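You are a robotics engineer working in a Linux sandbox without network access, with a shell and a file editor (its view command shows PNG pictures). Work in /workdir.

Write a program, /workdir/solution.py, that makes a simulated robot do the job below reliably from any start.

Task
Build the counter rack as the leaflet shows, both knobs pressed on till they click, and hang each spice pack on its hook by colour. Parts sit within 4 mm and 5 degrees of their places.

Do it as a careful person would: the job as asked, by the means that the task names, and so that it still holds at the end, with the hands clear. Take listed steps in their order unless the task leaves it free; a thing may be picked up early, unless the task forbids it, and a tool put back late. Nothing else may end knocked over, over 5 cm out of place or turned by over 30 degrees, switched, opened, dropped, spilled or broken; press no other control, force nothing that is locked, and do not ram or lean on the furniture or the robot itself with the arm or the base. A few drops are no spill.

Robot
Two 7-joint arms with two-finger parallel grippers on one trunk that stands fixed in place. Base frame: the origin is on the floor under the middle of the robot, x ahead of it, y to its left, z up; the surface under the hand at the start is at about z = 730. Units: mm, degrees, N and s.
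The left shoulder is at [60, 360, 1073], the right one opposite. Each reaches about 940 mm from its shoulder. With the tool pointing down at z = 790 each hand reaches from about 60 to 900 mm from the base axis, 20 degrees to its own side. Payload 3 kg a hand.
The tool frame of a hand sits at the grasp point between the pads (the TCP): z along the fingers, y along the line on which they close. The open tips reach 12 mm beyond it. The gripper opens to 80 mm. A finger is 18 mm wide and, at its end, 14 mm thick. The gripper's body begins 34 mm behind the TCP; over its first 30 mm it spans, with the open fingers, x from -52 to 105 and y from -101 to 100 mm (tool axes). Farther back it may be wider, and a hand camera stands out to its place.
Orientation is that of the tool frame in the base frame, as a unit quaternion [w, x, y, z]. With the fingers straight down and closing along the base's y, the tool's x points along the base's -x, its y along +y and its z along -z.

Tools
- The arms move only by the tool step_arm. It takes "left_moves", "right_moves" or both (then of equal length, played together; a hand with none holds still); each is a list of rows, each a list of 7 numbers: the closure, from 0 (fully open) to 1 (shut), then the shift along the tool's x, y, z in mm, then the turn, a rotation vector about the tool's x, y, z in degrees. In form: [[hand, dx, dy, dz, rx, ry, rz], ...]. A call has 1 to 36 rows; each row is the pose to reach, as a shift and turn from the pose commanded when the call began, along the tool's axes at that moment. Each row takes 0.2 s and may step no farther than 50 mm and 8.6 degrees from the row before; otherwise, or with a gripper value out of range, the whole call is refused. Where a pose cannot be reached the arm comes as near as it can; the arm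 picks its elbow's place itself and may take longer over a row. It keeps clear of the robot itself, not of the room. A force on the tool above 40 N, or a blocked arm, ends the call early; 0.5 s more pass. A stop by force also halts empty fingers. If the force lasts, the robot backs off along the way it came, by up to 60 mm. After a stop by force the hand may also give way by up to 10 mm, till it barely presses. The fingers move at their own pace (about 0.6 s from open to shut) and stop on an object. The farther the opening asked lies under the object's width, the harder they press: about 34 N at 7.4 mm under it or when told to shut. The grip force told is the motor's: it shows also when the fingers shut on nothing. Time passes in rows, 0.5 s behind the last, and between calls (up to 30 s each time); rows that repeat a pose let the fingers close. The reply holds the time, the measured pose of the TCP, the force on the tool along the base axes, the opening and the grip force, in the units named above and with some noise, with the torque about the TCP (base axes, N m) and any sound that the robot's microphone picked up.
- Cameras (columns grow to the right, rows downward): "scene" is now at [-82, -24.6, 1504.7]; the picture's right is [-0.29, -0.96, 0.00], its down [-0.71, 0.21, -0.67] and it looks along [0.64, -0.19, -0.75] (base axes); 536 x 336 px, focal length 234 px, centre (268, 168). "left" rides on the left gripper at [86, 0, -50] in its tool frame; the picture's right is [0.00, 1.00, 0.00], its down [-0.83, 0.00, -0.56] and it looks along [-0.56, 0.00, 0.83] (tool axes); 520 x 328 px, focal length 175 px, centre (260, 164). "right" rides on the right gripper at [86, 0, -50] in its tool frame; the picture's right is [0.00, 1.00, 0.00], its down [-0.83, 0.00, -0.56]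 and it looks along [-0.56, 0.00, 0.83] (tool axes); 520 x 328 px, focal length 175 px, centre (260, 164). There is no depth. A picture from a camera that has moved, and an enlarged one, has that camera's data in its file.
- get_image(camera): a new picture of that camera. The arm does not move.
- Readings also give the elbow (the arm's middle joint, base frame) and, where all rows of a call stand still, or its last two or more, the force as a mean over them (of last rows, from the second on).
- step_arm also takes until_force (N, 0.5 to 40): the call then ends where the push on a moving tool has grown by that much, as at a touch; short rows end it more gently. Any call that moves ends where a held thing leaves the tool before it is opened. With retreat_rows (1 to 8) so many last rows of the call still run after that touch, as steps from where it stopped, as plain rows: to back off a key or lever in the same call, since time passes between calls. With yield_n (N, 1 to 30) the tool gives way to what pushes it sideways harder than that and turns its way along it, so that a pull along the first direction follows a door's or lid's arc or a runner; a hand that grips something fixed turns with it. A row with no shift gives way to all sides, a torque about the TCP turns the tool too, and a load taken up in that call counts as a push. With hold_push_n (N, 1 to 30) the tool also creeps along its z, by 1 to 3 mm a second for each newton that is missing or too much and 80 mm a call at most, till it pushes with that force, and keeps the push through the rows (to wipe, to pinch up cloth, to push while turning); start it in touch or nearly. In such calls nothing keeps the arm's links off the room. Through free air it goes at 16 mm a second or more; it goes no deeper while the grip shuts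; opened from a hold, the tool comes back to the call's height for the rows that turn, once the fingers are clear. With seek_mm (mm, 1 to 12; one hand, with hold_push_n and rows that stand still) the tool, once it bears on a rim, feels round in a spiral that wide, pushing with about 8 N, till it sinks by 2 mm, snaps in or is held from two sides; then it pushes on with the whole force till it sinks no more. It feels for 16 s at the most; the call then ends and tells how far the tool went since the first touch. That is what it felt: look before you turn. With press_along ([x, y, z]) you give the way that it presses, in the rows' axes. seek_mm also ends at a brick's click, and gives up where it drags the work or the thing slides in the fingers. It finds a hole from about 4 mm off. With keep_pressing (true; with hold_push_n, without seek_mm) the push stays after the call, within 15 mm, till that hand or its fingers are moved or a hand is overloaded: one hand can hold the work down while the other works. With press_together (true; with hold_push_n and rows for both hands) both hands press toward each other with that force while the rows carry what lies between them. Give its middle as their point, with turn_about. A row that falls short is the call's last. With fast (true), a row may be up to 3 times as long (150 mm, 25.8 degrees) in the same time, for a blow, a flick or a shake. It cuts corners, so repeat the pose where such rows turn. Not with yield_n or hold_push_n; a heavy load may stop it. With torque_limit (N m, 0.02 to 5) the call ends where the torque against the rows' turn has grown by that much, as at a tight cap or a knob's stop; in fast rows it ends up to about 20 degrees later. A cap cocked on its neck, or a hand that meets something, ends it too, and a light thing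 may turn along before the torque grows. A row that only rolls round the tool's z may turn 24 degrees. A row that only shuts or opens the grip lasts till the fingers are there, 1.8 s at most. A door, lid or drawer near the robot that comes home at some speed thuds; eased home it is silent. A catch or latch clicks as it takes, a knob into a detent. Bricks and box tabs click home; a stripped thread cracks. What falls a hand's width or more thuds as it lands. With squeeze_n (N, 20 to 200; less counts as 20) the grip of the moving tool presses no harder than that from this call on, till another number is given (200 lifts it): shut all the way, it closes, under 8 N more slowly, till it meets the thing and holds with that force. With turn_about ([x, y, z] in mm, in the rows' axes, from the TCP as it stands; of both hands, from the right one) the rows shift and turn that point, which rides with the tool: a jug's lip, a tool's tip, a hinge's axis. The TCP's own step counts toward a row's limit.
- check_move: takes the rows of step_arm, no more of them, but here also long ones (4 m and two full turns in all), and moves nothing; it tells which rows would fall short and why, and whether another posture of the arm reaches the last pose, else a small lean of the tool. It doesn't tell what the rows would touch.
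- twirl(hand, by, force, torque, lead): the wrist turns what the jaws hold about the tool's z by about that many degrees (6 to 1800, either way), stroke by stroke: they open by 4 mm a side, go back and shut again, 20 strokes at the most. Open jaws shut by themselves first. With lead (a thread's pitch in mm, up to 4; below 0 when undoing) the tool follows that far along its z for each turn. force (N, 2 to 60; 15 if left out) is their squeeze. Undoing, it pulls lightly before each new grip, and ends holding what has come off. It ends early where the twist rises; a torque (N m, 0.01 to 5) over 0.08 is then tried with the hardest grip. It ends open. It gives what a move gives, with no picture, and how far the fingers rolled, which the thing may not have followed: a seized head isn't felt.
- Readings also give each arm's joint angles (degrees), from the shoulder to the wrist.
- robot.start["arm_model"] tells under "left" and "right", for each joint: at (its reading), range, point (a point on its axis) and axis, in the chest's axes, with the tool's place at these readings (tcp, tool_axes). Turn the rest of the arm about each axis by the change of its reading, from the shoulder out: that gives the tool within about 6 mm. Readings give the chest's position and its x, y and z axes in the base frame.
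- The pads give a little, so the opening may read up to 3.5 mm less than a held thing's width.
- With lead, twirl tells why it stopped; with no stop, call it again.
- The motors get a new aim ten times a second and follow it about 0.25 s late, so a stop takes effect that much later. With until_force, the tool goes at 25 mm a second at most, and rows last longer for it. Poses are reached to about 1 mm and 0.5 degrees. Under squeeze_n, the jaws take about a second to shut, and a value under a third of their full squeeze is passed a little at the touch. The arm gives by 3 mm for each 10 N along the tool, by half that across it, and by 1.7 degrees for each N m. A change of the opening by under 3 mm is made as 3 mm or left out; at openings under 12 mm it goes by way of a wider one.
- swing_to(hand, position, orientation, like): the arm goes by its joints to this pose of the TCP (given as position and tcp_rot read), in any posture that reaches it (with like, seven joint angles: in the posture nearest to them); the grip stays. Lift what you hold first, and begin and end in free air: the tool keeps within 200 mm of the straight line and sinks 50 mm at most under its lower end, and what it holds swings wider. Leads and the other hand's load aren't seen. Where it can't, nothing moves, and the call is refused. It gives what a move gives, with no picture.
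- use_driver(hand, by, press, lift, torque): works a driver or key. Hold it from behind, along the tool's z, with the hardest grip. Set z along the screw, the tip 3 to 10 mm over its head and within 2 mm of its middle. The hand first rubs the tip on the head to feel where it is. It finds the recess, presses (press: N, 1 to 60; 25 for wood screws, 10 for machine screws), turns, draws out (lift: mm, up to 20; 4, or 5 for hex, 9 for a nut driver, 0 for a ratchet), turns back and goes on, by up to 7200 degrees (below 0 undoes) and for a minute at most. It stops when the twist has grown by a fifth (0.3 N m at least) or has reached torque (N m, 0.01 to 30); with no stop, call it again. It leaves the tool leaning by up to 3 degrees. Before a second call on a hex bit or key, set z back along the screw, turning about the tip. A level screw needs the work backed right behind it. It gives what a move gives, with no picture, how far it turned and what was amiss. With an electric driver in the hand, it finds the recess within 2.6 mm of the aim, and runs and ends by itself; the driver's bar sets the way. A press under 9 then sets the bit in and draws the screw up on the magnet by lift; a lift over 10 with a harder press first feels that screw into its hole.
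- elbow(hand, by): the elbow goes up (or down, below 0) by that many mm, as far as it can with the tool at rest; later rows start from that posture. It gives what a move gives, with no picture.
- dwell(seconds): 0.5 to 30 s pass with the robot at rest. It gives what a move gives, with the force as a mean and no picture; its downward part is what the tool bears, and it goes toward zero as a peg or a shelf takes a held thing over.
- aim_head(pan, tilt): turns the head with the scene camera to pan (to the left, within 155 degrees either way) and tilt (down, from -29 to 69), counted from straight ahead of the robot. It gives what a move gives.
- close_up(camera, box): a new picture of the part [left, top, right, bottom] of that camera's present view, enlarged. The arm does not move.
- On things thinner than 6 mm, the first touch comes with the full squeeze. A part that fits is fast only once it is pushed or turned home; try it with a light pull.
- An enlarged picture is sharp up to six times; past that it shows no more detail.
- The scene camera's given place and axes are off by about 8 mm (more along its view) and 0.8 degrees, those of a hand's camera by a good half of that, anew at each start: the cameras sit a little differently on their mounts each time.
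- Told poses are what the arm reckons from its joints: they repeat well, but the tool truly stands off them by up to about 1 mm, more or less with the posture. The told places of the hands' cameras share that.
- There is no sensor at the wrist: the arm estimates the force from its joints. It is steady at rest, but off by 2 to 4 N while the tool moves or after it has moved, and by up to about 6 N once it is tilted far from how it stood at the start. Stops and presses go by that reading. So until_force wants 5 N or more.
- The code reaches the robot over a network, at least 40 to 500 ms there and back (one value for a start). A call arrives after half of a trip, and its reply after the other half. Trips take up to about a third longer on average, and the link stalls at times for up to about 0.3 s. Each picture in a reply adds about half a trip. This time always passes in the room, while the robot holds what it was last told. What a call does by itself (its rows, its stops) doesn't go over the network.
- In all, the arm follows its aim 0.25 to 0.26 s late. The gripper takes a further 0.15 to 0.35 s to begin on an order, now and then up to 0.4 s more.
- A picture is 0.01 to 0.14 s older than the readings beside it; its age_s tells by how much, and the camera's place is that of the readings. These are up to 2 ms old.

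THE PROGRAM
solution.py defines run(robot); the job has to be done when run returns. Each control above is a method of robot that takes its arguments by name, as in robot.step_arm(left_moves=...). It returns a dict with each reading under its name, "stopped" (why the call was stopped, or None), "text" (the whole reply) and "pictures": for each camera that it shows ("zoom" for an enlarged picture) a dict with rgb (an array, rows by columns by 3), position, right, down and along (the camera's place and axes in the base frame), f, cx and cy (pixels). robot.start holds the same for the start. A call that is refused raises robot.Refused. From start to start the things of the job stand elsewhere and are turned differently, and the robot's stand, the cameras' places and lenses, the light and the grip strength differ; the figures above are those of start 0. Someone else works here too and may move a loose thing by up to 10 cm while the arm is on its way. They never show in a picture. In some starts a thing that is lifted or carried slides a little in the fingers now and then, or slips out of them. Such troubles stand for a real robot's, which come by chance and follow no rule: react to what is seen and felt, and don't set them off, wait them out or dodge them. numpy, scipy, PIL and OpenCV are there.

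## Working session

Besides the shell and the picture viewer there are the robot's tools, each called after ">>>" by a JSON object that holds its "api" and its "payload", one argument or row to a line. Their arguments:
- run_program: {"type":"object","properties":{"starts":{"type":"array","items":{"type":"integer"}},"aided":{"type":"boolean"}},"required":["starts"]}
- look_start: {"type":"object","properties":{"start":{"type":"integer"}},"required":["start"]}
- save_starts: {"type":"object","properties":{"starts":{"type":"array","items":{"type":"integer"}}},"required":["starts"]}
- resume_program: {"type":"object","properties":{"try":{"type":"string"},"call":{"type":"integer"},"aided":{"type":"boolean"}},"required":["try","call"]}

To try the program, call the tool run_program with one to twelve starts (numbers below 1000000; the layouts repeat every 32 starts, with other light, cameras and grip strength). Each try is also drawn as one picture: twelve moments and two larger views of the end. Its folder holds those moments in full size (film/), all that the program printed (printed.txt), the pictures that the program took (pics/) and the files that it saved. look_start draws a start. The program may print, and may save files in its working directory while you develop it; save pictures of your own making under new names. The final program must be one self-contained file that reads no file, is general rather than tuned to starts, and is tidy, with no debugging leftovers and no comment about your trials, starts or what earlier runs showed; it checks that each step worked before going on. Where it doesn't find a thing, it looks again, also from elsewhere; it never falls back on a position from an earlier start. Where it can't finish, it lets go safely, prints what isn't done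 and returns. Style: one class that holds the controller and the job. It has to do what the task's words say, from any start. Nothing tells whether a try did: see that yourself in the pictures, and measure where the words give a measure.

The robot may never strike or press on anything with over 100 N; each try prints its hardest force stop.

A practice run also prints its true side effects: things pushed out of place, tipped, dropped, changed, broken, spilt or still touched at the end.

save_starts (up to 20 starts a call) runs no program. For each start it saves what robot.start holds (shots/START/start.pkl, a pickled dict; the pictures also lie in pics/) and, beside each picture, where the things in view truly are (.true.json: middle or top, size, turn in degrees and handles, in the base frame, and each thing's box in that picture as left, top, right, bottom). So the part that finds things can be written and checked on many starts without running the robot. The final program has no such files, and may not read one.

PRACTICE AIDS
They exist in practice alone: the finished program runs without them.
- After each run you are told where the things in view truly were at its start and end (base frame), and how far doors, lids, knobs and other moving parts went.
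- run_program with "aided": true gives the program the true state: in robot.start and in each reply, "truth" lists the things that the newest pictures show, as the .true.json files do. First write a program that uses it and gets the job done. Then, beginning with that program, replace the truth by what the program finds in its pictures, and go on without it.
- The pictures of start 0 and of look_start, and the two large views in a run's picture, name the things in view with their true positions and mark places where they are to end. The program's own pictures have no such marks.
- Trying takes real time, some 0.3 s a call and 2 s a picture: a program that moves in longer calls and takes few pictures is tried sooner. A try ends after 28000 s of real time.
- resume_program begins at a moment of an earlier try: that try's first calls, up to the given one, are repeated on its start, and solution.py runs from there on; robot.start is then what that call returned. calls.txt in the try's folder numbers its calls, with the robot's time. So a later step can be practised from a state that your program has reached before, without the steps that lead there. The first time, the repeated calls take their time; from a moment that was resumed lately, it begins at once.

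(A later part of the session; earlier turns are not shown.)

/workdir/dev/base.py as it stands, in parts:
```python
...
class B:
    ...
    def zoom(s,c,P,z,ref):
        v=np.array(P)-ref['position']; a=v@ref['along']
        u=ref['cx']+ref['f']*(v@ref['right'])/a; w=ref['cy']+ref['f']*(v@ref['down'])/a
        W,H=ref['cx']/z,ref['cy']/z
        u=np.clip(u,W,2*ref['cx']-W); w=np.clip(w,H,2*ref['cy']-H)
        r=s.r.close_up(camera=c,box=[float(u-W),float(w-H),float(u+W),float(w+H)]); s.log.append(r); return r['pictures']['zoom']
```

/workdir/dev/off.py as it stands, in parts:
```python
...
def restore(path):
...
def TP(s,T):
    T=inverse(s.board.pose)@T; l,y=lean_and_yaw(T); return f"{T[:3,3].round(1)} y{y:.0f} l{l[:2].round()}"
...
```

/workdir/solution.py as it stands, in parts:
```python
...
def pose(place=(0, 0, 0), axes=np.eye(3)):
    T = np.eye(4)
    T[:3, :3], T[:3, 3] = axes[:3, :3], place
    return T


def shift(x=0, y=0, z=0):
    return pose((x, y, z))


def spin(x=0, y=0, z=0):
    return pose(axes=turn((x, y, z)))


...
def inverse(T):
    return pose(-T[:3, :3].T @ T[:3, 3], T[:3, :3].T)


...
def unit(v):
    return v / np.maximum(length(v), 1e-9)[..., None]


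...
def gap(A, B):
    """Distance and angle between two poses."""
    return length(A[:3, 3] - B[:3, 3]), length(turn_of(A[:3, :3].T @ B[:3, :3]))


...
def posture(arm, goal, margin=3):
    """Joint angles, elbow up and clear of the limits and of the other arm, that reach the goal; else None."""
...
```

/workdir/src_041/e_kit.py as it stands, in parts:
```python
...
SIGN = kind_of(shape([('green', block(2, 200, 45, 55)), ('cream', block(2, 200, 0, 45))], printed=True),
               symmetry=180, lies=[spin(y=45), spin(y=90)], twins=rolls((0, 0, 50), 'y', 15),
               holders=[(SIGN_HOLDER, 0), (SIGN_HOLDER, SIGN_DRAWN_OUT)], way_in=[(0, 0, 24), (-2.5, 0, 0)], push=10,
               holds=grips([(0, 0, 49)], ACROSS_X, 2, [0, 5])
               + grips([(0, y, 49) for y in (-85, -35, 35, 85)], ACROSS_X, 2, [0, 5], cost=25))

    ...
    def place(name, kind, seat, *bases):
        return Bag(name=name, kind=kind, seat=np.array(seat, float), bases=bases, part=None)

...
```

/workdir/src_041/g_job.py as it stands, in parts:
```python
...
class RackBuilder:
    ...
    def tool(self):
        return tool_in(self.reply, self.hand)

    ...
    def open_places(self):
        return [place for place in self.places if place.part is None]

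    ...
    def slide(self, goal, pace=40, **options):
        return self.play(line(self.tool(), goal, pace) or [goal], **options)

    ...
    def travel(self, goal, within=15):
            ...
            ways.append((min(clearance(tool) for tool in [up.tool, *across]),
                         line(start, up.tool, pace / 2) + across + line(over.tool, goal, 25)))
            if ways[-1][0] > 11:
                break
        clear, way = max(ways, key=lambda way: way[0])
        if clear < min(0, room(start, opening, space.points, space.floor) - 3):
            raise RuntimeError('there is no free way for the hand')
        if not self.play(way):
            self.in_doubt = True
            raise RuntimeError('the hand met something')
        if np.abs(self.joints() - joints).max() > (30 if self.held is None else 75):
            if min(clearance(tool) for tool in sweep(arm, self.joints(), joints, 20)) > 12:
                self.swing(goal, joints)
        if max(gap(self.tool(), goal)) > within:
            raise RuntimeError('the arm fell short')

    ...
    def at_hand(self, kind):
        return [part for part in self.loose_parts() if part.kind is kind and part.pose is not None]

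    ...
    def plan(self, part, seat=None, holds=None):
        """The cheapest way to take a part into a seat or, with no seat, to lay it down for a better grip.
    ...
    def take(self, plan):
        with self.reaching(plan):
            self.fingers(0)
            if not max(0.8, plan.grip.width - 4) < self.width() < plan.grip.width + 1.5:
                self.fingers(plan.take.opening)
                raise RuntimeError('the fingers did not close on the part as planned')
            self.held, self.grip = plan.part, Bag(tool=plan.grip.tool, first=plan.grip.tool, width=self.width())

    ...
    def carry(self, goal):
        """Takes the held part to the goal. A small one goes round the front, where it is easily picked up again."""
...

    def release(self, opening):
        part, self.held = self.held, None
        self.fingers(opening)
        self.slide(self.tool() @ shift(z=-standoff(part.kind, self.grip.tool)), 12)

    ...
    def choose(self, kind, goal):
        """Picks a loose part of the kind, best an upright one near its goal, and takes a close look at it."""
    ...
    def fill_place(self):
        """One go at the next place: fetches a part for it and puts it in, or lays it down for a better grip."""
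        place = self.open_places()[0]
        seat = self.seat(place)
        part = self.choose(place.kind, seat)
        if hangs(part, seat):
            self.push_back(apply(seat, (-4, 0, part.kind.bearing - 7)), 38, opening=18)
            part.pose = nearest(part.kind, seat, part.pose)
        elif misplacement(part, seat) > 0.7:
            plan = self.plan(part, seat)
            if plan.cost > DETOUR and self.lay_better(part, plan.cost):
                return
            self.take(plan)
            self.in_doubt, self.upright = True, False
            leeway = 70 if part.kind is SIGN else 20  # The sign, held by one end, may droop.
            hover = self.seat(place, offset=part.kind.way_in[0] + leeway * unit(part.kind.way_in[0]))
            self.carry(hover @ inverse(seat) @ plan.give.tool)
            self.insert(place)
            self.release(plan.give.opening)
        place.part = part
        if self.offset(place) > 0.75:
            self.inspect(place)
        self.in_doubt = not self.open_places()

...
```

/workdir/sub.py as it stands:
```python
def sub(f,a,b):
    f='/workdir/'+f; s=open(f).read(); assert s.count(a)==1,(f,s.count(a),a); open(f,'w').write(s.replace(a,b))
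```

View /tmp/a.png

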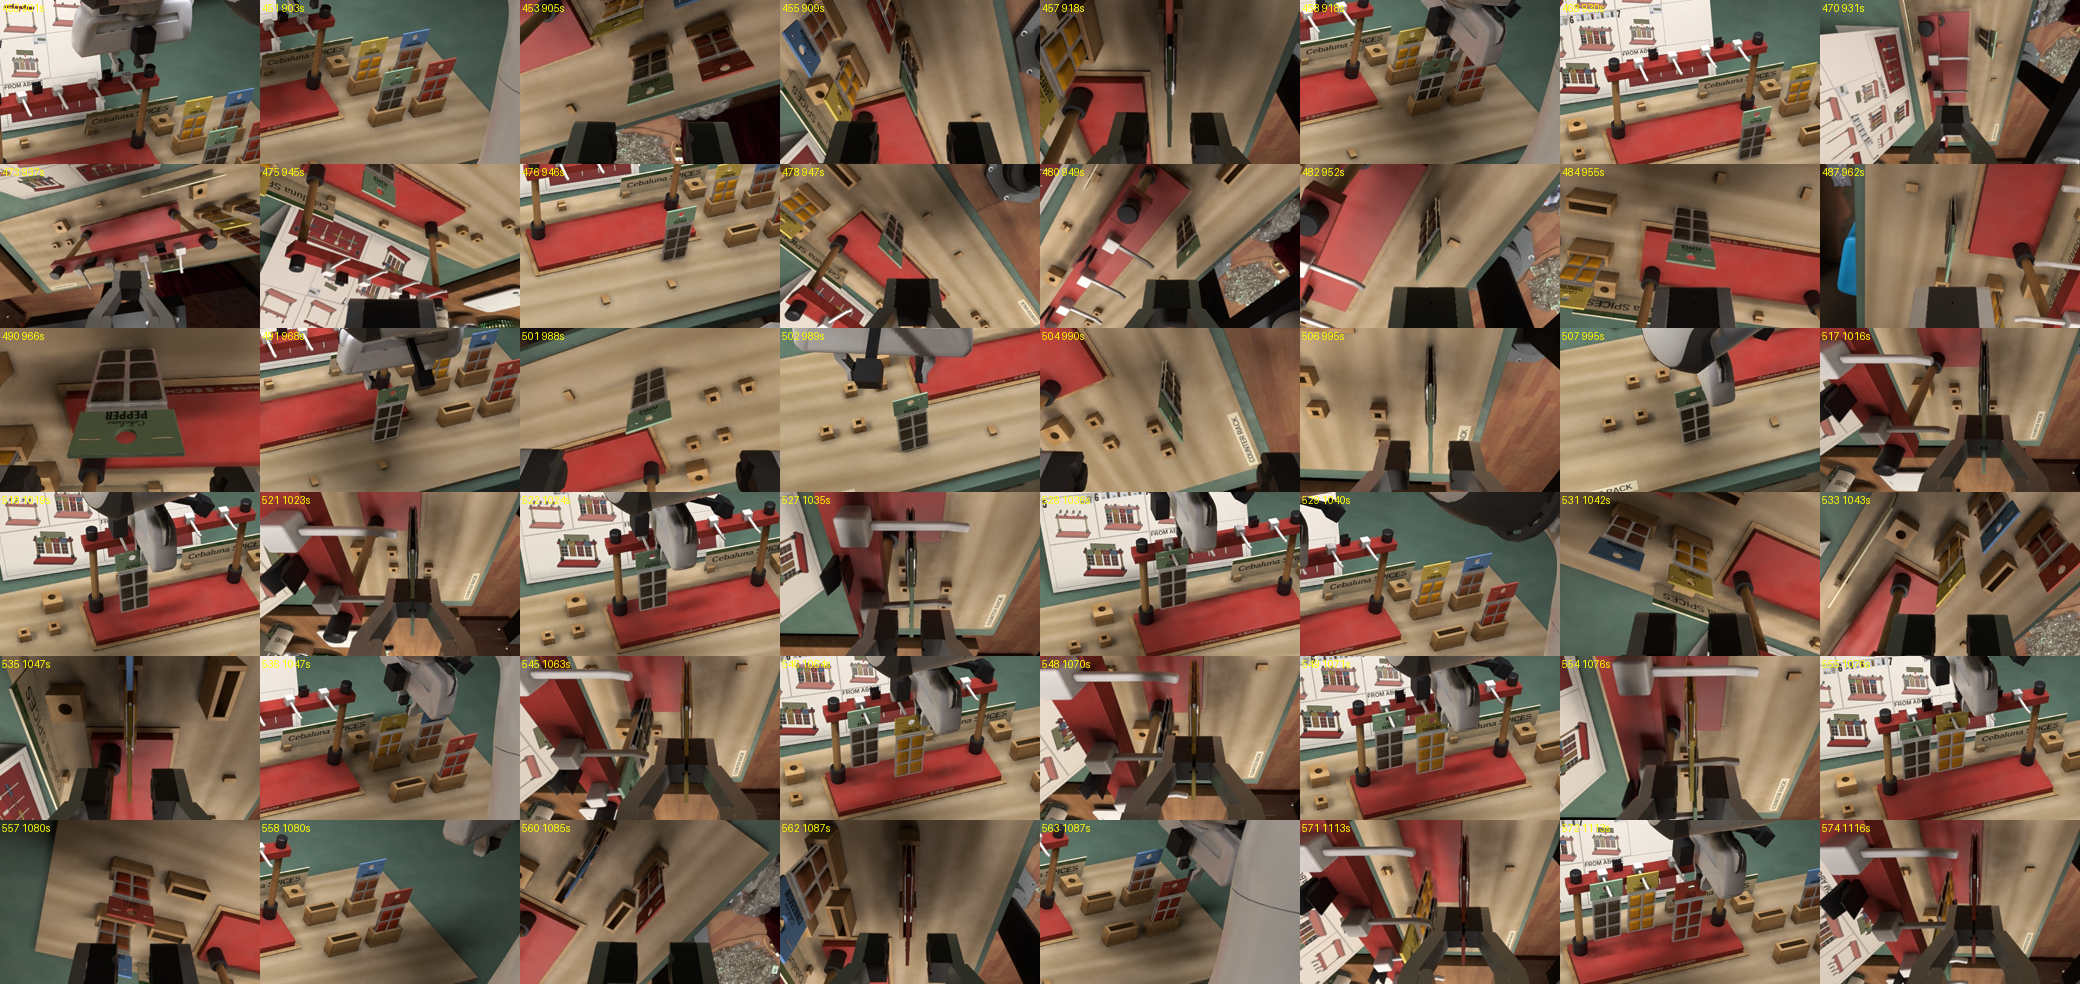

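View /tmp/b.png

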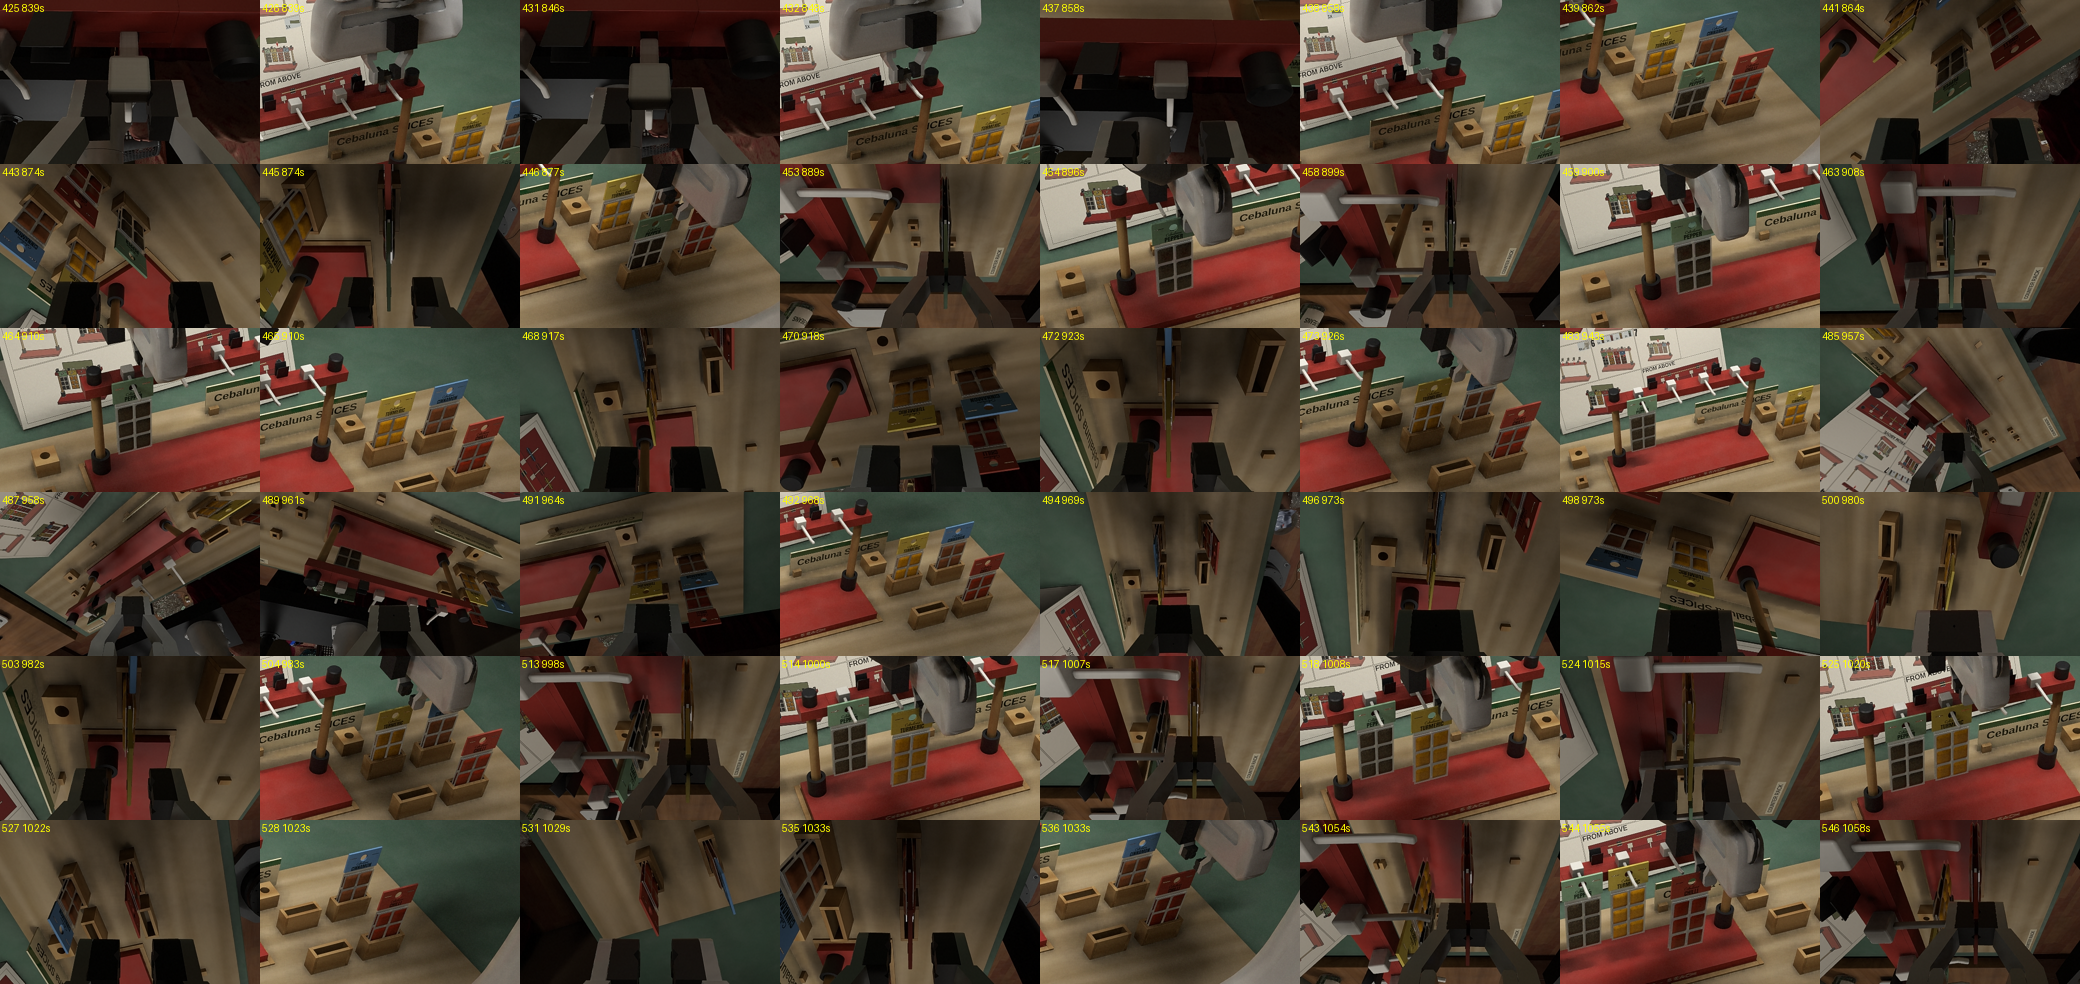

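```bash
cd /workdir && cat > /tmp/sheet.py <<'E'
import sys,glob,os
from PIL import Image,ImageDraw
d,t0,cnt,out=sys.argv[1],int(sys.argv[2]),int(sys.argv[3]),sys.argv[4]
fs=sorted((int(os.path.basename(f).split('_')[0]),f) for f in glob.glob(d+'/pics/*zoom.png'))
fs=[(n,f) for n,f in fs if n>=t0][:cnt]
W,H=340,214;M=Image.new('RGB',(W*6,H*((len(fs)+5)//6)))
for k,(n,f) in enumerate(fs):
    im=Image.open(f).convert('RGB').resize((W,H)); ImageDraw.Draw(im).text((2,2),f'{n}',fill='yellow'); M.paste(im,(k%6*W,k//6*H))
M.save(out)
E
python /tmp/sheet.py runs/041_start234 604 30 /tmp/a.png; python /tmp/sheet.py runs/041_start243 576 24 /tmp/b.png
```

```text
(no output)
```

View /tmp/a.png

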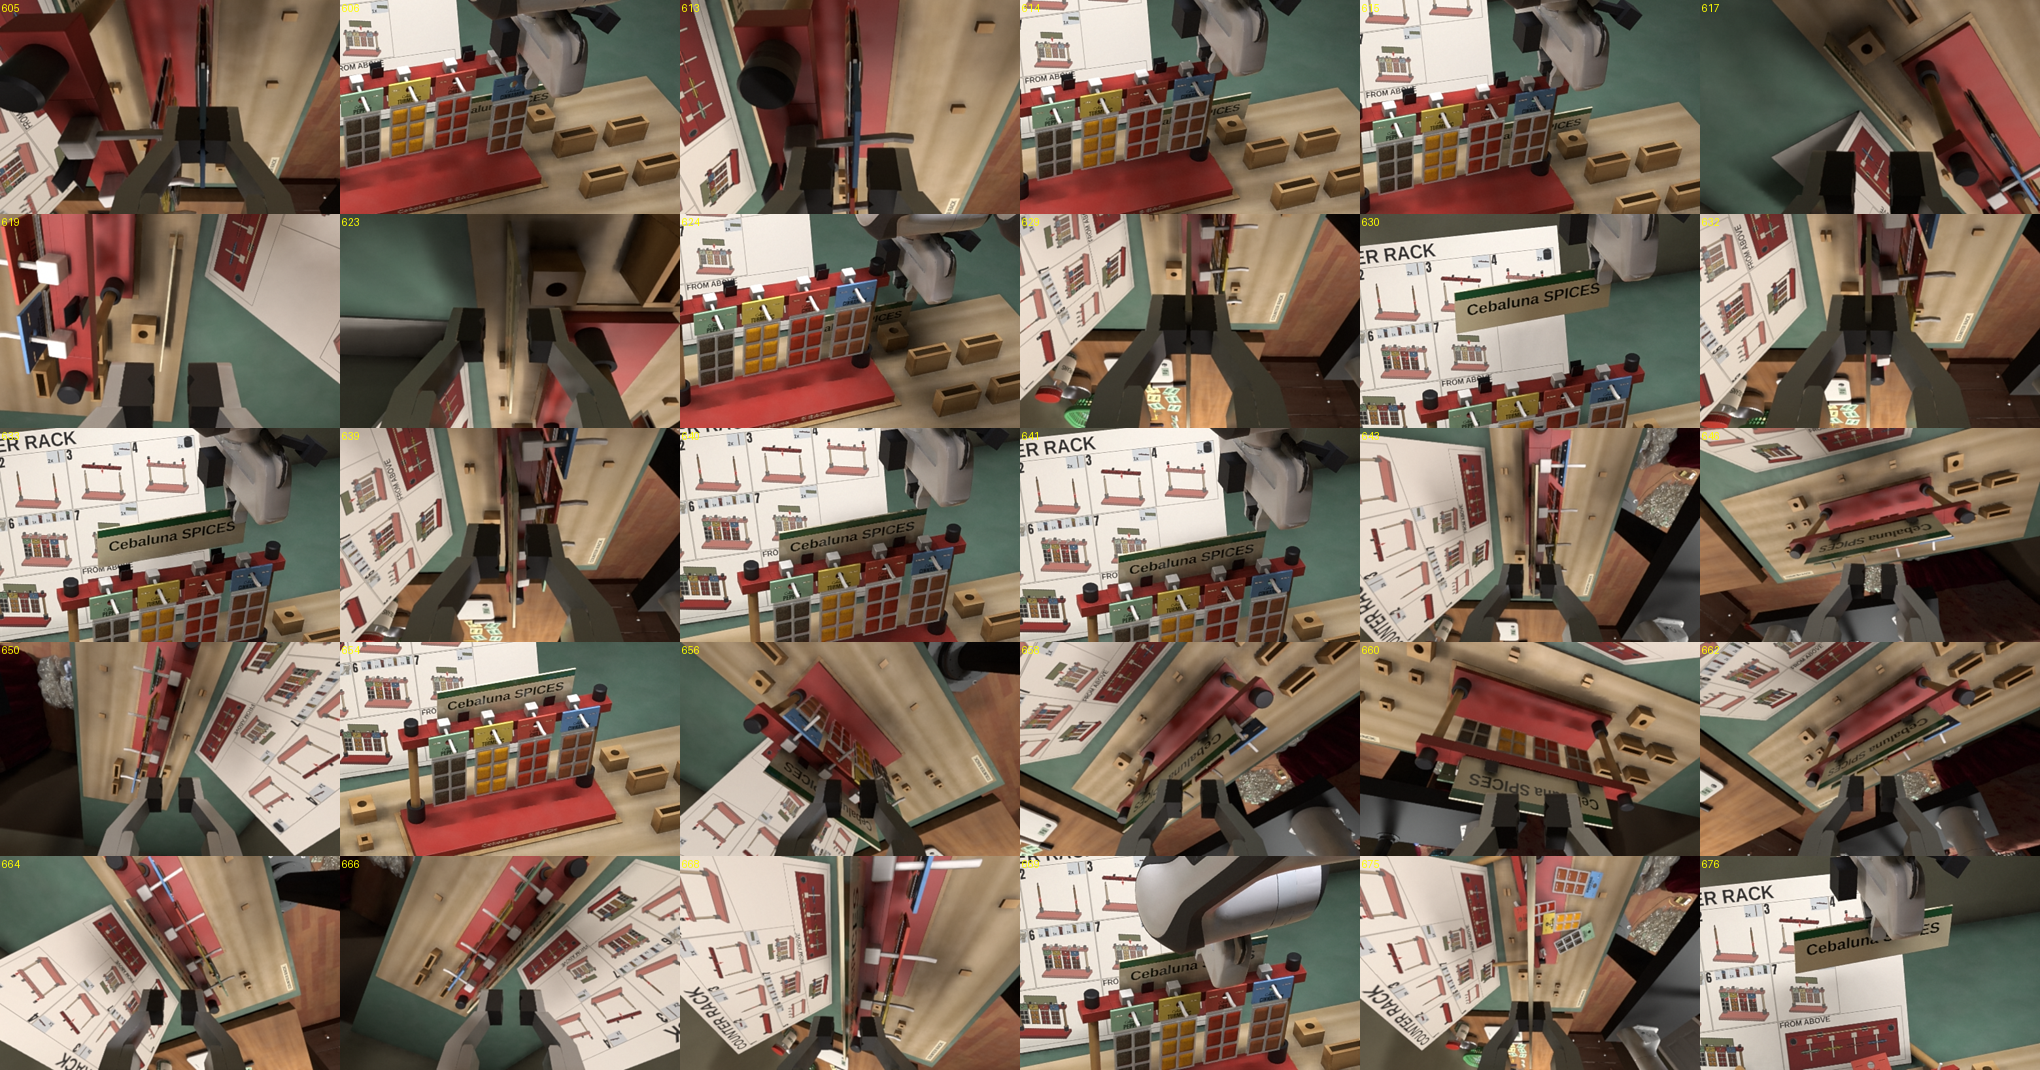

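View /tmp/b.png

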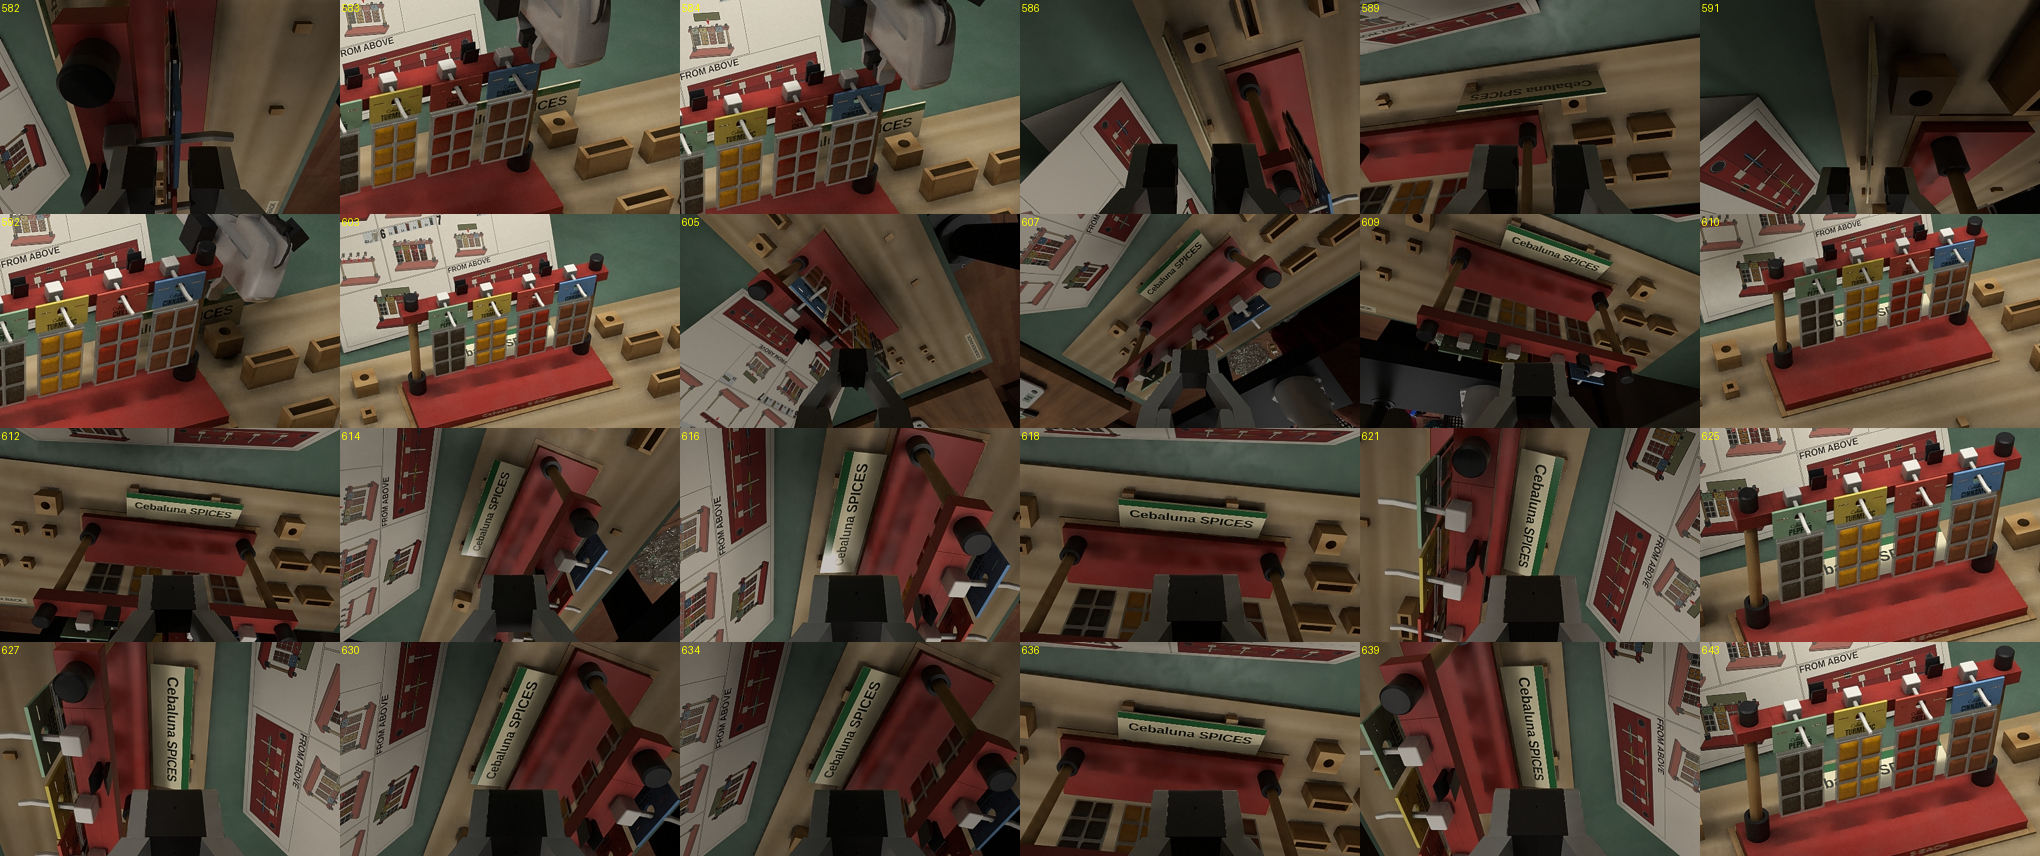

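```bash
cd /workdir && python - <<'E'
from sub import sub
sub('src/g_job.py','''            self.in_doubt, self.upright = True, False
            leeway = 70 if part.kind is SIGN else 20  # The sign, held by one end, may droop.
            hover = self.seat(place, offset=part.kind.way_in[0] + leeway * unit(part.kind.way_in[0]))
            self.carry(hover @ inverse(seat) @ plan.give.tool)
''','''            self.in_doubt = True
            self.bring(place, plan.give.tool)
''')
sub('src/g_job.py','''        part = self.choose(place.kind, seat)
        if hangs''','''        part = self.choose(place.kind, seat)
        self.upright = False
        if hangs''')
sub('src/g_job.py','''    def release(self, opening):
''','''    def bring(self, place, home):
        """Takes the held part to just short of its way in; `home` is the tool's pose with the part seated."""
        kind, seat = place.kind, self.seat(place)
        if kind is SIGN and gap(self.held.pose, seat)[0] < 50:
            # Wedged in its clips it could take the rack along, so it rises less than the sockets are deep.
            self.slide(pose(kind.way_in[0]) @ self.tool(), 2)
        else:
            leeway = 70 if kind is SIGN else 20  # The sign, held by one end, may droop.
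            self.carry(self.seat(place, offset=kind.way_in[0] + leeway * unit(kind.way_in[0])) @ inverse(seat) @ home)

    def release(self, opening):
''')
sub('src/e_kit.py','''(-2.5, 0, 0)], push=10,
''','''(-2.5, 0, 0)], push=10,
               slack=(4.5, 4, 5, 5, 7.5, 5),
''')
E
./mk.sh final; awk 'length>120' solution.py; diff -r src_041 src | grep -c '^[<>]'
cd dev && PYTHONWARNINGS=ignore python - <<'E'
from off import *
s=restore('../runs/037_start229/state_473.pkl'); place=s.open_places()[0]; seat=s.seat(place); part=s.at_hand(SIGN)[0]
for start in (part.pose, seat@shift(-3,2,0)@spin(y=-5)):
    part.pose=start; part.tries=1; s.held=None; p=s.plan(part,seat); s.held=part; s.grip=p.grip
    s.tool=lambda: p.take.tool; s.joints=lambda: posture(s.arms[p.hand],p.take.tool)
    s.play=lambda way,**k: print(TP(s,p.take.tool),'->',TP(s,way[-1]),len(way)) or True
    s.bring(place,p.give.tool)
E
cd ..; for r in 013 014 016 022 035; do echo $r $(ls -d runs/${r}_* | wc -l) $(for f in runs/${r}_*/log.txt; do tail -1 $f | awk '{print $1"/"$2}'; done); done
```

```text
1999 solution.py
18
[ 106.8 -194.4   54. ] y90 l[15. -1.] -> [ 37.2 -36.4 327.3] y90 l[15. -0.] 16
013 3 926/c369 1001/c383 1045/c373
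014 6 1392/c508 1692/c570 2285/c765 1476/c448 1865/c608 1055/c341
016 4 1225/c603 1293/c597 1189/c543 2276/c1127
022 6 1396/c453 1529/c532 1147/c317 1364/c479 1346/c467 1546/c526
035 1 1116/c50
Traceback (most recent call last):
  File "<stdin>", line 7, in <module>
  File "/workdir/src/g_job.py", line 522, in bring
    self.carry(self.seat(place, offset=kind.way_in[0] + leeway * unit(kind.way_in[0])) @ inverse(seat) @ home)
    ~~~~~~~~~~^^^^^^^^^^^^^^^^^^^^^^^^^^^^^^^^^^^^^^^^^^^^^^^^^^^^^^^^^^^^^^^^^^^^^^^^^^^^^^^^^^^^^^^^^^^^^^^^
  File "/workdir/src/g_job.py", line 512, in carry
    self.travel(goal)
    ~~~~~~~~~~~^^^^^^
  File "/workdir/src/g_job.py", line 148, in travel
    raise RuntimeError('the arm fell short')
RuntimeError: the arm fell short
```

```bash
cd /workdir && cp -r src src_042 && cd dev && PYTHONWARNINGS=ignore python - <<'E'
from off import *
s=restore('../runs/037_start229/state_473.pkl'); place=s.open_places()[0]; seat=s.seat(place); part=s.at_hand(SIGN)[0]
for start in (part.pose, seat@shift(-3,2,0)@spin(y=-5)):
    part.pose=start; part.tries=1; s.held=None; p=s.plan(part,seat); s.held=part; s.grip=p.grip; T=[p.take.tool]
    s.tool=lambda: T[-1]; s.joints=lambda: posture(s.arms[p.hand],T[-1])
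    s.play=lambda way,**k: print(TP(s,T[-1]),'->',TP(s,way[-1]),len(way)) or T.append(way[-1]) or True
    s.bring(place,p.give.tool)
E
md5sum ../solution.py
```

```text
[ 106.8 -194.4   54. ] y90 l[15. -1.] -> [ 37.2 -36.4 327.3] y90 l[15. -0.] 16
[ 30.4   1.9 228.4] y90 l[ 0. -5.] -> [ 30.4   1.9 252.4] y90 l[ 0. -5.] 12
6bcddb6c91dc503ddae608ca0bd474fc  ../solution.py
```

>>> {"api": "run_program", "payload": {
  "starts": [244,245,246,247,248,249]
}}

```text
start 244: the program ran to its end; ended at 932 s after 565 calls; force stops 0; side effects: none; picture: runs/042_start244/film.png
truly, at the start (base frame, mm): rack post middle [570.0, -15.0, 833.0], turned -90.0 degrees; rack post middle [570.0, -445.0, 833.0], turned -90.0 degrees; hook rail middle [346.0, -230.0, 765.0], turned -90.0 degrees; display hook middle [504.0, -21.0, 745.0], turned 92.0 degrees; pepper pack middle [410.0, -470.0, 802.0], turned -90.0 degrees; display hook middle [328.0, 19.0, 745.0], turned -90.0 degrees; turmeric pack middle [500.0, -470.0, 802.0], turned -90.0 degrees; display hook middle [563.0, 86.0, 745.0], turned 105.0 degrees; chilli pack middle [410.0, -558.0, 802.0], turned -90.0 degrees; display hook middle [480.0, 143.0, 745.0], turned 59.0 degrees; cinnamon pack middle [500.0, -558.0, 802.0], turned -90.0 degrees; card sign middle [605.0, -230.0, 767.0], turned -90.0 degrees; post knob middle [280.0, -18.0, 750.0], turned -73.0 degrees; post knob middle [286.0, -344.0, 750.0], turned 161.0 degrees; rack foot middle [497.0, -230.0, 763.0], turned -90.0 degrees; counter rack work board middle [455.0, -230.0, 753.0], turned -90.0 degrees
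truly, at the end (base frame, mm): rack post middle [525.0, -90.0, 837.0], turned 146.0 degrees; rack post middle [525.0, -370.0, 837.0], turned 64.0 degrees; hook rail middle [525.0, -230.0, 921.0], turned -90.0 degrees; display hook middle [495.0, -325.0, 918.0], turned -90.0 degrees; pepper pack middle [491.0, -133.0, 871.0], turned -87.0 degrees; display hook middle [495.0, -197.0, 918.0], turned -90.0 degrees; turmeric pack middle [493.0, -196.0, 871.0], turned -90.0 degrees; display hook middle [495.0, -261.0, 918.0], turned -90.0 degrees; chilli pack middle [494.0, -262.0, 871.0], turned -90.0 degrees; display hook middle [495.0, -134.0, 918.0], turned -90.0 degrees; cinnamon pack middle [493.0, -326.0, 871.0], turned -90.0 degrees; card sign middle [532.0, -229.0, 948.0], turned -90.0 degrees; post knob middle [525.0, -90.0, 930.0], turned -36.0 degrees; post knob middle [525.0, -370.0, 930.0], turned 66.0 degrees
truly, parts that move: kitchen scale tare button slides from 0 (shut) to 2 (open) mm: -0 at the start, -0 to -0 on the way, -0 at the end
The rack is built and the packs hang on it.

start 245: the program ran to its end; ended at 777 s after 497 calls; force stops 0; side effects: none; picture: runs/042_start245/film.png
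truly, at the start (base frame, mm): rack post middle [620.0, -15.0, 833.0], turned -90.0 degrees; rack post middle [620.0, -445.0, 833.0], turned -90.0 degrees; hook rail middle [448.0, -202.0, 757.0], turned 89.0 degrees; display hook middle [514.0, -9.0, 745.0], turned -124.0 degrees; pepper pack middle [460.0, -470.0, 802.0], turned -90.0 degrees; display hook middle [383.0, 50.0, 745.0], turned -63.0 degrees; turmeric pack middle [550.0, -470.0, 802.0], turned -90.0 degrees; display hook middle [467.0, 51.0, 752.0], turned -93.0 degrees; chilli pack middle [460.0, -558.0, 802.0], turned -90.0 degrees; display hook middle [475.0, 151.0, 748.0], turned 180.0 degrees; cinnamon pack middle [550.0, -558.0, 802.0], turned -90.0 degrees; card sign middle [655.0, -230.0, 767.0], turned -90.0 degrees; post knob middle [355.0, -118.0, 750.0], turned 169.0 degrees; post knob middle [388.0, -409.0, 750.0], turned -84.0 degrees; rack foot middle [547.0, -230.0, 763.0], turned -90.0 degrees; counter rack work board middle [505.0, -230.0, 753.0], turned -90.0 degrees
truly, at the end (base frame, mm): rack post middle [575.0, -90.0, 837.0], turned -63.0 degrees; rack post middle [575.0, -370.0, 837.0], turned -67.0 degrees; hook rail middle [574.0, -231.0, 921.0], turned -90.0 degrees; display hook middle [544.0, -199.0, 918.0], turned -90.0 degrees; pepper pack middle [545.0, -135.0, 871.0], turned -90.0 degrees; display hook middle [544.0, -135.0, 918.0], turned -90.0 degrees; turmeric pack middle [541.0, -199.0, 871.0], turned -91.0 degrees; display hook middle [544.0, -263.0, 918.0], turned -90.0 degrees; chilli pack middle [543.0, -263.0, 871.0], turned -90.0 degrees; display hook middle [545.0, -327.0, 918.0], turned -90.0 degrees; cinnamon pack middle [543.0, -327.0, 871.0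], turned -91.0 degrees; card sign middle [582.0, -230.0, 948.0], turned -90.0 degrees; post knob middle [574.0, -90.0, 930.0], turned -154.0 degrees; post knob middle [575.0, -370.0, 930.0], turned 16.0 degrees
truly, parts that move: kitchen scale tare button slides from 0 (shut) to 2 (open) mm: -0 at the start, -0 to -0 on the way, -0 at the end
The rack is built and the packs hang on it.

start 246: the program ran to its end; ended at 768 s after 526 calls; force stops 0; side effects: none; picture: runs/042_start246/film.png
truly, at the start (base frame, mm): rack post middle [620.0, -65.0, 833.0], turned -90.0 degrees; rack post middle [620.0, -495.0, 833.0], turned -90.0 degrees; hook rail middle [396.0, -280.0, 765.0], turned -90.0 degrees; display hook middle [537.0, -58.0, 753.0], turned 114.0 degrees; pepper pack middle [460.0, -520.0, 802.0], turned -90.0 degrees; display hook middle [446.0, 0.0, 756.0], turned -90.0 degrees; turmeric pack middle [550.0, -520.0, 802.0], turned -90.0 degrees; display hook middle [572.0, 33.0, 745.0], turned -111.0 degrees; chilli pack middle [460.0, -608.0, 802.0], turned -90.0 degrees; display hook middle [444.0, 56.0, 753.0], turned 91.0 degrees; cinnamon pack middle [550.0, -608.0, 802.0], turned -90.0 degrees; card sign middle [655.0, -280.0, 767.0], turned -90.0 degrees; rack foot middle [548.0, -280.0, 763.0], turned -90.0 degrees; counter rack work board middle [505.0, -280.0, 753.0], turned -90.0 degrees; kitchen scale tare button middle [664.0, 345.0, 779.0], slid to -0.0 (shut 0.0, open 2.0); counter rack leaflet middle [833.0, -220.0, 863.0], turned -82.0 degrees
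truly, at the end (base frame, mm): rack post middle [575.0, -140.0, 837.0], turned 25.0 degrees; rack post middle [575.0, -420.0, 837.0], turned 31.0 degrees; hook rail middle [575.0, -280.0, 921.0], turned -90.0 degrees; display hook middle [545.0, -376.0, 918.0], turned -90.0 degrees; pepper pack middle [545.0, -184.0, 871.0], turned -90.0 degrees; display hook middle [545.0, -248.0, 918.0], turned -90.0 degrees; turmeric pack middle [543.0, -247.0, 871.0], turned -90.0 degrees; display hook middle [545.0, -312.0, 918.0], turned -90.0 degrees; chilli pack middle [542.0, -312.0, 871.0], turned -90.0 degrees; display hook middle [545.0, -184.0, 918.0], turned -90.0 degrees; cinnamon pack middle [543.0, -377.0, 871.0], turned -89.0 degrees; card sign middle [581.0, -280.0, 948.0], turned -90.0 degrees; post knob middle [575.0, -420.0, 930.0], turned -146.0 degrees
truly, parts that move: kitchen scale tare button slides from 0 (shut) to 2 (open) mm: -0 at the start, -0 to -0 on the way, -0 at the end
The rack is built and the packs hang on it.

start 247: the program ran to its end; ended at 1069 s after 584 calls; force stops 0; side effects: none; picture: runs/042_start247/film.png
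truly, at the start (base frame, mm): rack post middle [720.0, -65.0, 833.0], turned -90.0 degrees; rack post middle [720.0, -495.0, 833.0], turned -90.0 degrees; hook rail middle [496.0, -280.0, 765.0], turned -90.0 degrees; display hook middle [629.0, -51.0, 753.0], turned 109.0 degrees; pepper pack middle [560.0, -520.0, 802.0], turned -90.0 degrees; display hook middle [487.0, -6.0, 745.0], turned -36.0 degrees; turmeric pack middle [650.0, -520.0, 802.0], turned -90.0 degrees; display hook middle [631.0, 0.0, 756.0], turned -90.0 degrees; chilli pack middle [560.0, -608.0, 802.0], turned -90.0 degrees; display hook middle [609.0, 164.0, 741.0], turned 147.0 degrees; cinnamon pack middle [650.0, -608.0, 802.0], turned -90.0 degrees; card sign middle [755.0, -280.0, 767.0], turned -90.0 degrees; post knob middle [441.0, -77.0, 750.0], turned 79.0 degrees; post knob middle [444.0, -423.0, 750.0], turned -132.0 degrees; counter rack work board middle [605.0, -280.0, 753.0], turned -90.0 degrees; rack foot middle [648.0, -280.0, 763.0], turned -90.0 degrees
truly, at the end (base frame, mm): rack post middle [675.0, -140.0, 837.0], turned -12.0 degrees; rack post middle [675.0, -420.0, 837.0], turned 39.0 degrees; hook rail middle [675.0, -280.0, 921.0], turned -90.0 degrees; display hook middle [645.0, -184.0, 918.0], turned -90.0 degrees; pepper pack middle [643.0, -183.0, 871.0], turned -90.0 degrees; display hook middle [645.0, -312.0, 918.0], turned -90.0 degrees; turmeric pack middle [644.0, -247.0, 871.0], turned -90.0 degrees; display hook middle [645.0, -248.0, 918.0], turned -90.0 degrees; chilli pack middle [645.0, -312.0, 871.0], turned -87.0 degrees; display hook middle [645.0, -375.0, 918.0], turned -90.0 degrees; cinnamon pack middle [644.0, -376.0, 871.0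], turned -89.0 degrees; card sign middle [682.0, -279.0, 948.0], turned -90.0 degrees; post knob middle [675.0, -140.0, 930.0], turned 124.0 degrees; post knob middle [675.0, -420.0, 930.0], turned -50.0 degrees
truly, parts that move: kitchen scale tare button slides from 0 (shut) to 2 (open) mm: -0 at the start, -0 to -0 on the way, -0 at the end
The rack is built and the packs hang on it.

start 248: the program ran to its end; ended at 773 s after 514 calls; force stops 0; side effects: none; picture: runs/042_start248/film.png
truly, at the start (base frame, mm): rack post middle [720.0, -65.0, 833.0], turned -90.0 degrees; rack post middle [720.0, -495.0, 833.0], turned -90.0 degrees; hook rail middle [434.0, -286.0, 757.0], turned 91.0 degrees; display hook middle [648.0, -36.0, 745.0], turned 127.0 degrees; pepper pack middle [560.0, -520.0, 802.0], turned -90.0 degrees; display hook middle [515.0, 1.0, 745.0], turned -47.0 degrees; turmeric pack middle [650.0, -520.0, 802.0], turned -90.0 degrees; display hook middle [664.0, 21.0, 745.0], turned -71.0 degrees; chilli pack middle [560.0, -608.0, 802.0], turned -90.0 degrees; display hook middle [531.0, 106.0, 745.0], turned 156.0 degrees; cinnamon pack middle [650.0, -608.0, 802.0], turned -90.0 degrees; card sign middle [755.0, -280.0, 767.0], turned -90.0 degrees; post knob middle [502.0, -52.0, 750.0], turned 158.0 degrees; post knob middle [487.0, -387.0, 750.0], turned 48.0 degrees; counter rack work board middle [605.0, -280.0, 753.0], turned -90.0 degrees; rack foot middle [648.0, -280.0, 763.0], turned -90.0 degrees
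truly, at the end (base frame, mm): rack post middle [675.0, -140.0, 837.0], turned -34.0 degrees; rack post middle [675.0, -420.0, 837.0], turned 91.0 degrees; hook rail middle [675.0, -280.0, 921.0], turned -90.0 degrees; display hook middle [645.0, -376.0, 918.0], turned -90.0 degrees; pepper pack middle [644.0, -184.0, 871.0], turned -90.0 degrees; display hook middle [644.0, -313.0, 918.0], turned -90.0 degrees; turmeric pack middle [643.0, -248.0, 871.0], turned -90.0 degrees; display hook middle [644.0, -248.0, 918.0], turned -90.0 degrees; chilli pack middle [641.0, -312.0, 871.0], turned -89.0 degrees; display hook middle [644.0, -185.0, 918.0], turned -90.0 degrees; cinnamon pack middle [644.0, -375.0, 871.0], turned -91.0 degrees; card sign middle [682.0, -280.0, 948.0], turned -90.0 degrees; post knob middle [674.0, -140.0, 930.0], turned -151.0 degrees; post knob middle [675.0, -420.0, 930.0], turned 70.0 degrees
truly, parts that move: kitchen scale tare button slides from 0 (shut) to 2 (open) mm: -0 at the start, -0 to -0 on the way, -0 at the end
The rack is built and the packs hang on it.

start 249: the program ran to its end; ended at 991 s after 524 calls; force stops 0; side effects: none; picture: runs/042_start249/film.png
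truly, at the start (base frame, mm): rack post middle [720.0, -165.0, 833.0], turned -90.0 degrees; rack post middle [720.0, -595.0, 833.0], turned -90.0 degrees; hook rail middle [496.0, -380.0, 765.0], turned -90.0 degrees; display hook middle [631.0, -155.0, 756.0], turned -90.0 degrees; pepper pack middle [560.0, -620.0, 802.0], turned -90.0 degrees; display hook middle [573.0, -165.0, 745.0], turned 11.0 degrees; turmeric pack middle [650.0, -620.0, 802.0], turned -90.0 degrees; display hook middle [629.0, -63.0, 745.0], turned 138.0 degrees; chilli pack middle [560.0, -708.0, 802.0], turned -90.0 degrees; display hook middle [566.0, 12.0, 745.0], turned -41.0 degrees; cinnamon pack middle [650.0, -708.0, 802.0], turned -90.0 degrees; card sign middle [755.0, -380.0, 767.0], turned -90.0 degrees; post knob middle [511.0, -171.0, 750.0], turned 71.0 degrees; post knob middle [500.0, -619.0, 750.0], turned 175.0 degrees; counter rack work board middle [605.0, -380.0, 753.0], turned -90.0 degrees; rack foot middle [648.0, -380.0, 763.0], turned -90.0 degrees
truly, at the end (base frame, mm): rack post middle [675.0, -240.0, 837.0], turned -46.0 degrees; rack post middle [675.0, -520.0, 837.0], turned -7.0 degrees; hook rail middle [675.0, -381.0, 921.0], turned -90.0 degrees; display hook middle [644.0, -349.0, 918.0], turned -90.0 degrees; pepper pack middle [644.0, -285.0, 871.0], turned -90.0 degrees; display hook middle [645.0, -285.0, 918.0], turned -90.0 degrees; turmeric pack middle [643.0, -348.0, 871.0], turned -90.0 degrees; display hook middle [644.0, -413.0, 918.0], turned -90.0 degrees; chilli pack middle [643.0, -413.0, 871.0], turned -90.0 degrees; display hook middle [644.0, -476.0, 918.0], turned -90.0 degrees; cinnamon pack middle [640.0, -476.0, 871.0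], turned -90.0 degrees; card sign middle [682.0, -380.0, 948.0], turned -90.0 degrees; post knob middle [674.0, -240.0, 930.0], turned 132.0 degrees; post knob middle [674.0, -520.0, 930.0], turned -108.0 degrees
truly, parts that move: kitchen scale tare button slides from 0 (shut) to 2 (open) mm: -0 at the start, -0 to -0 on the way, -0 at the end
The rack is built and the packs hang on it.
```

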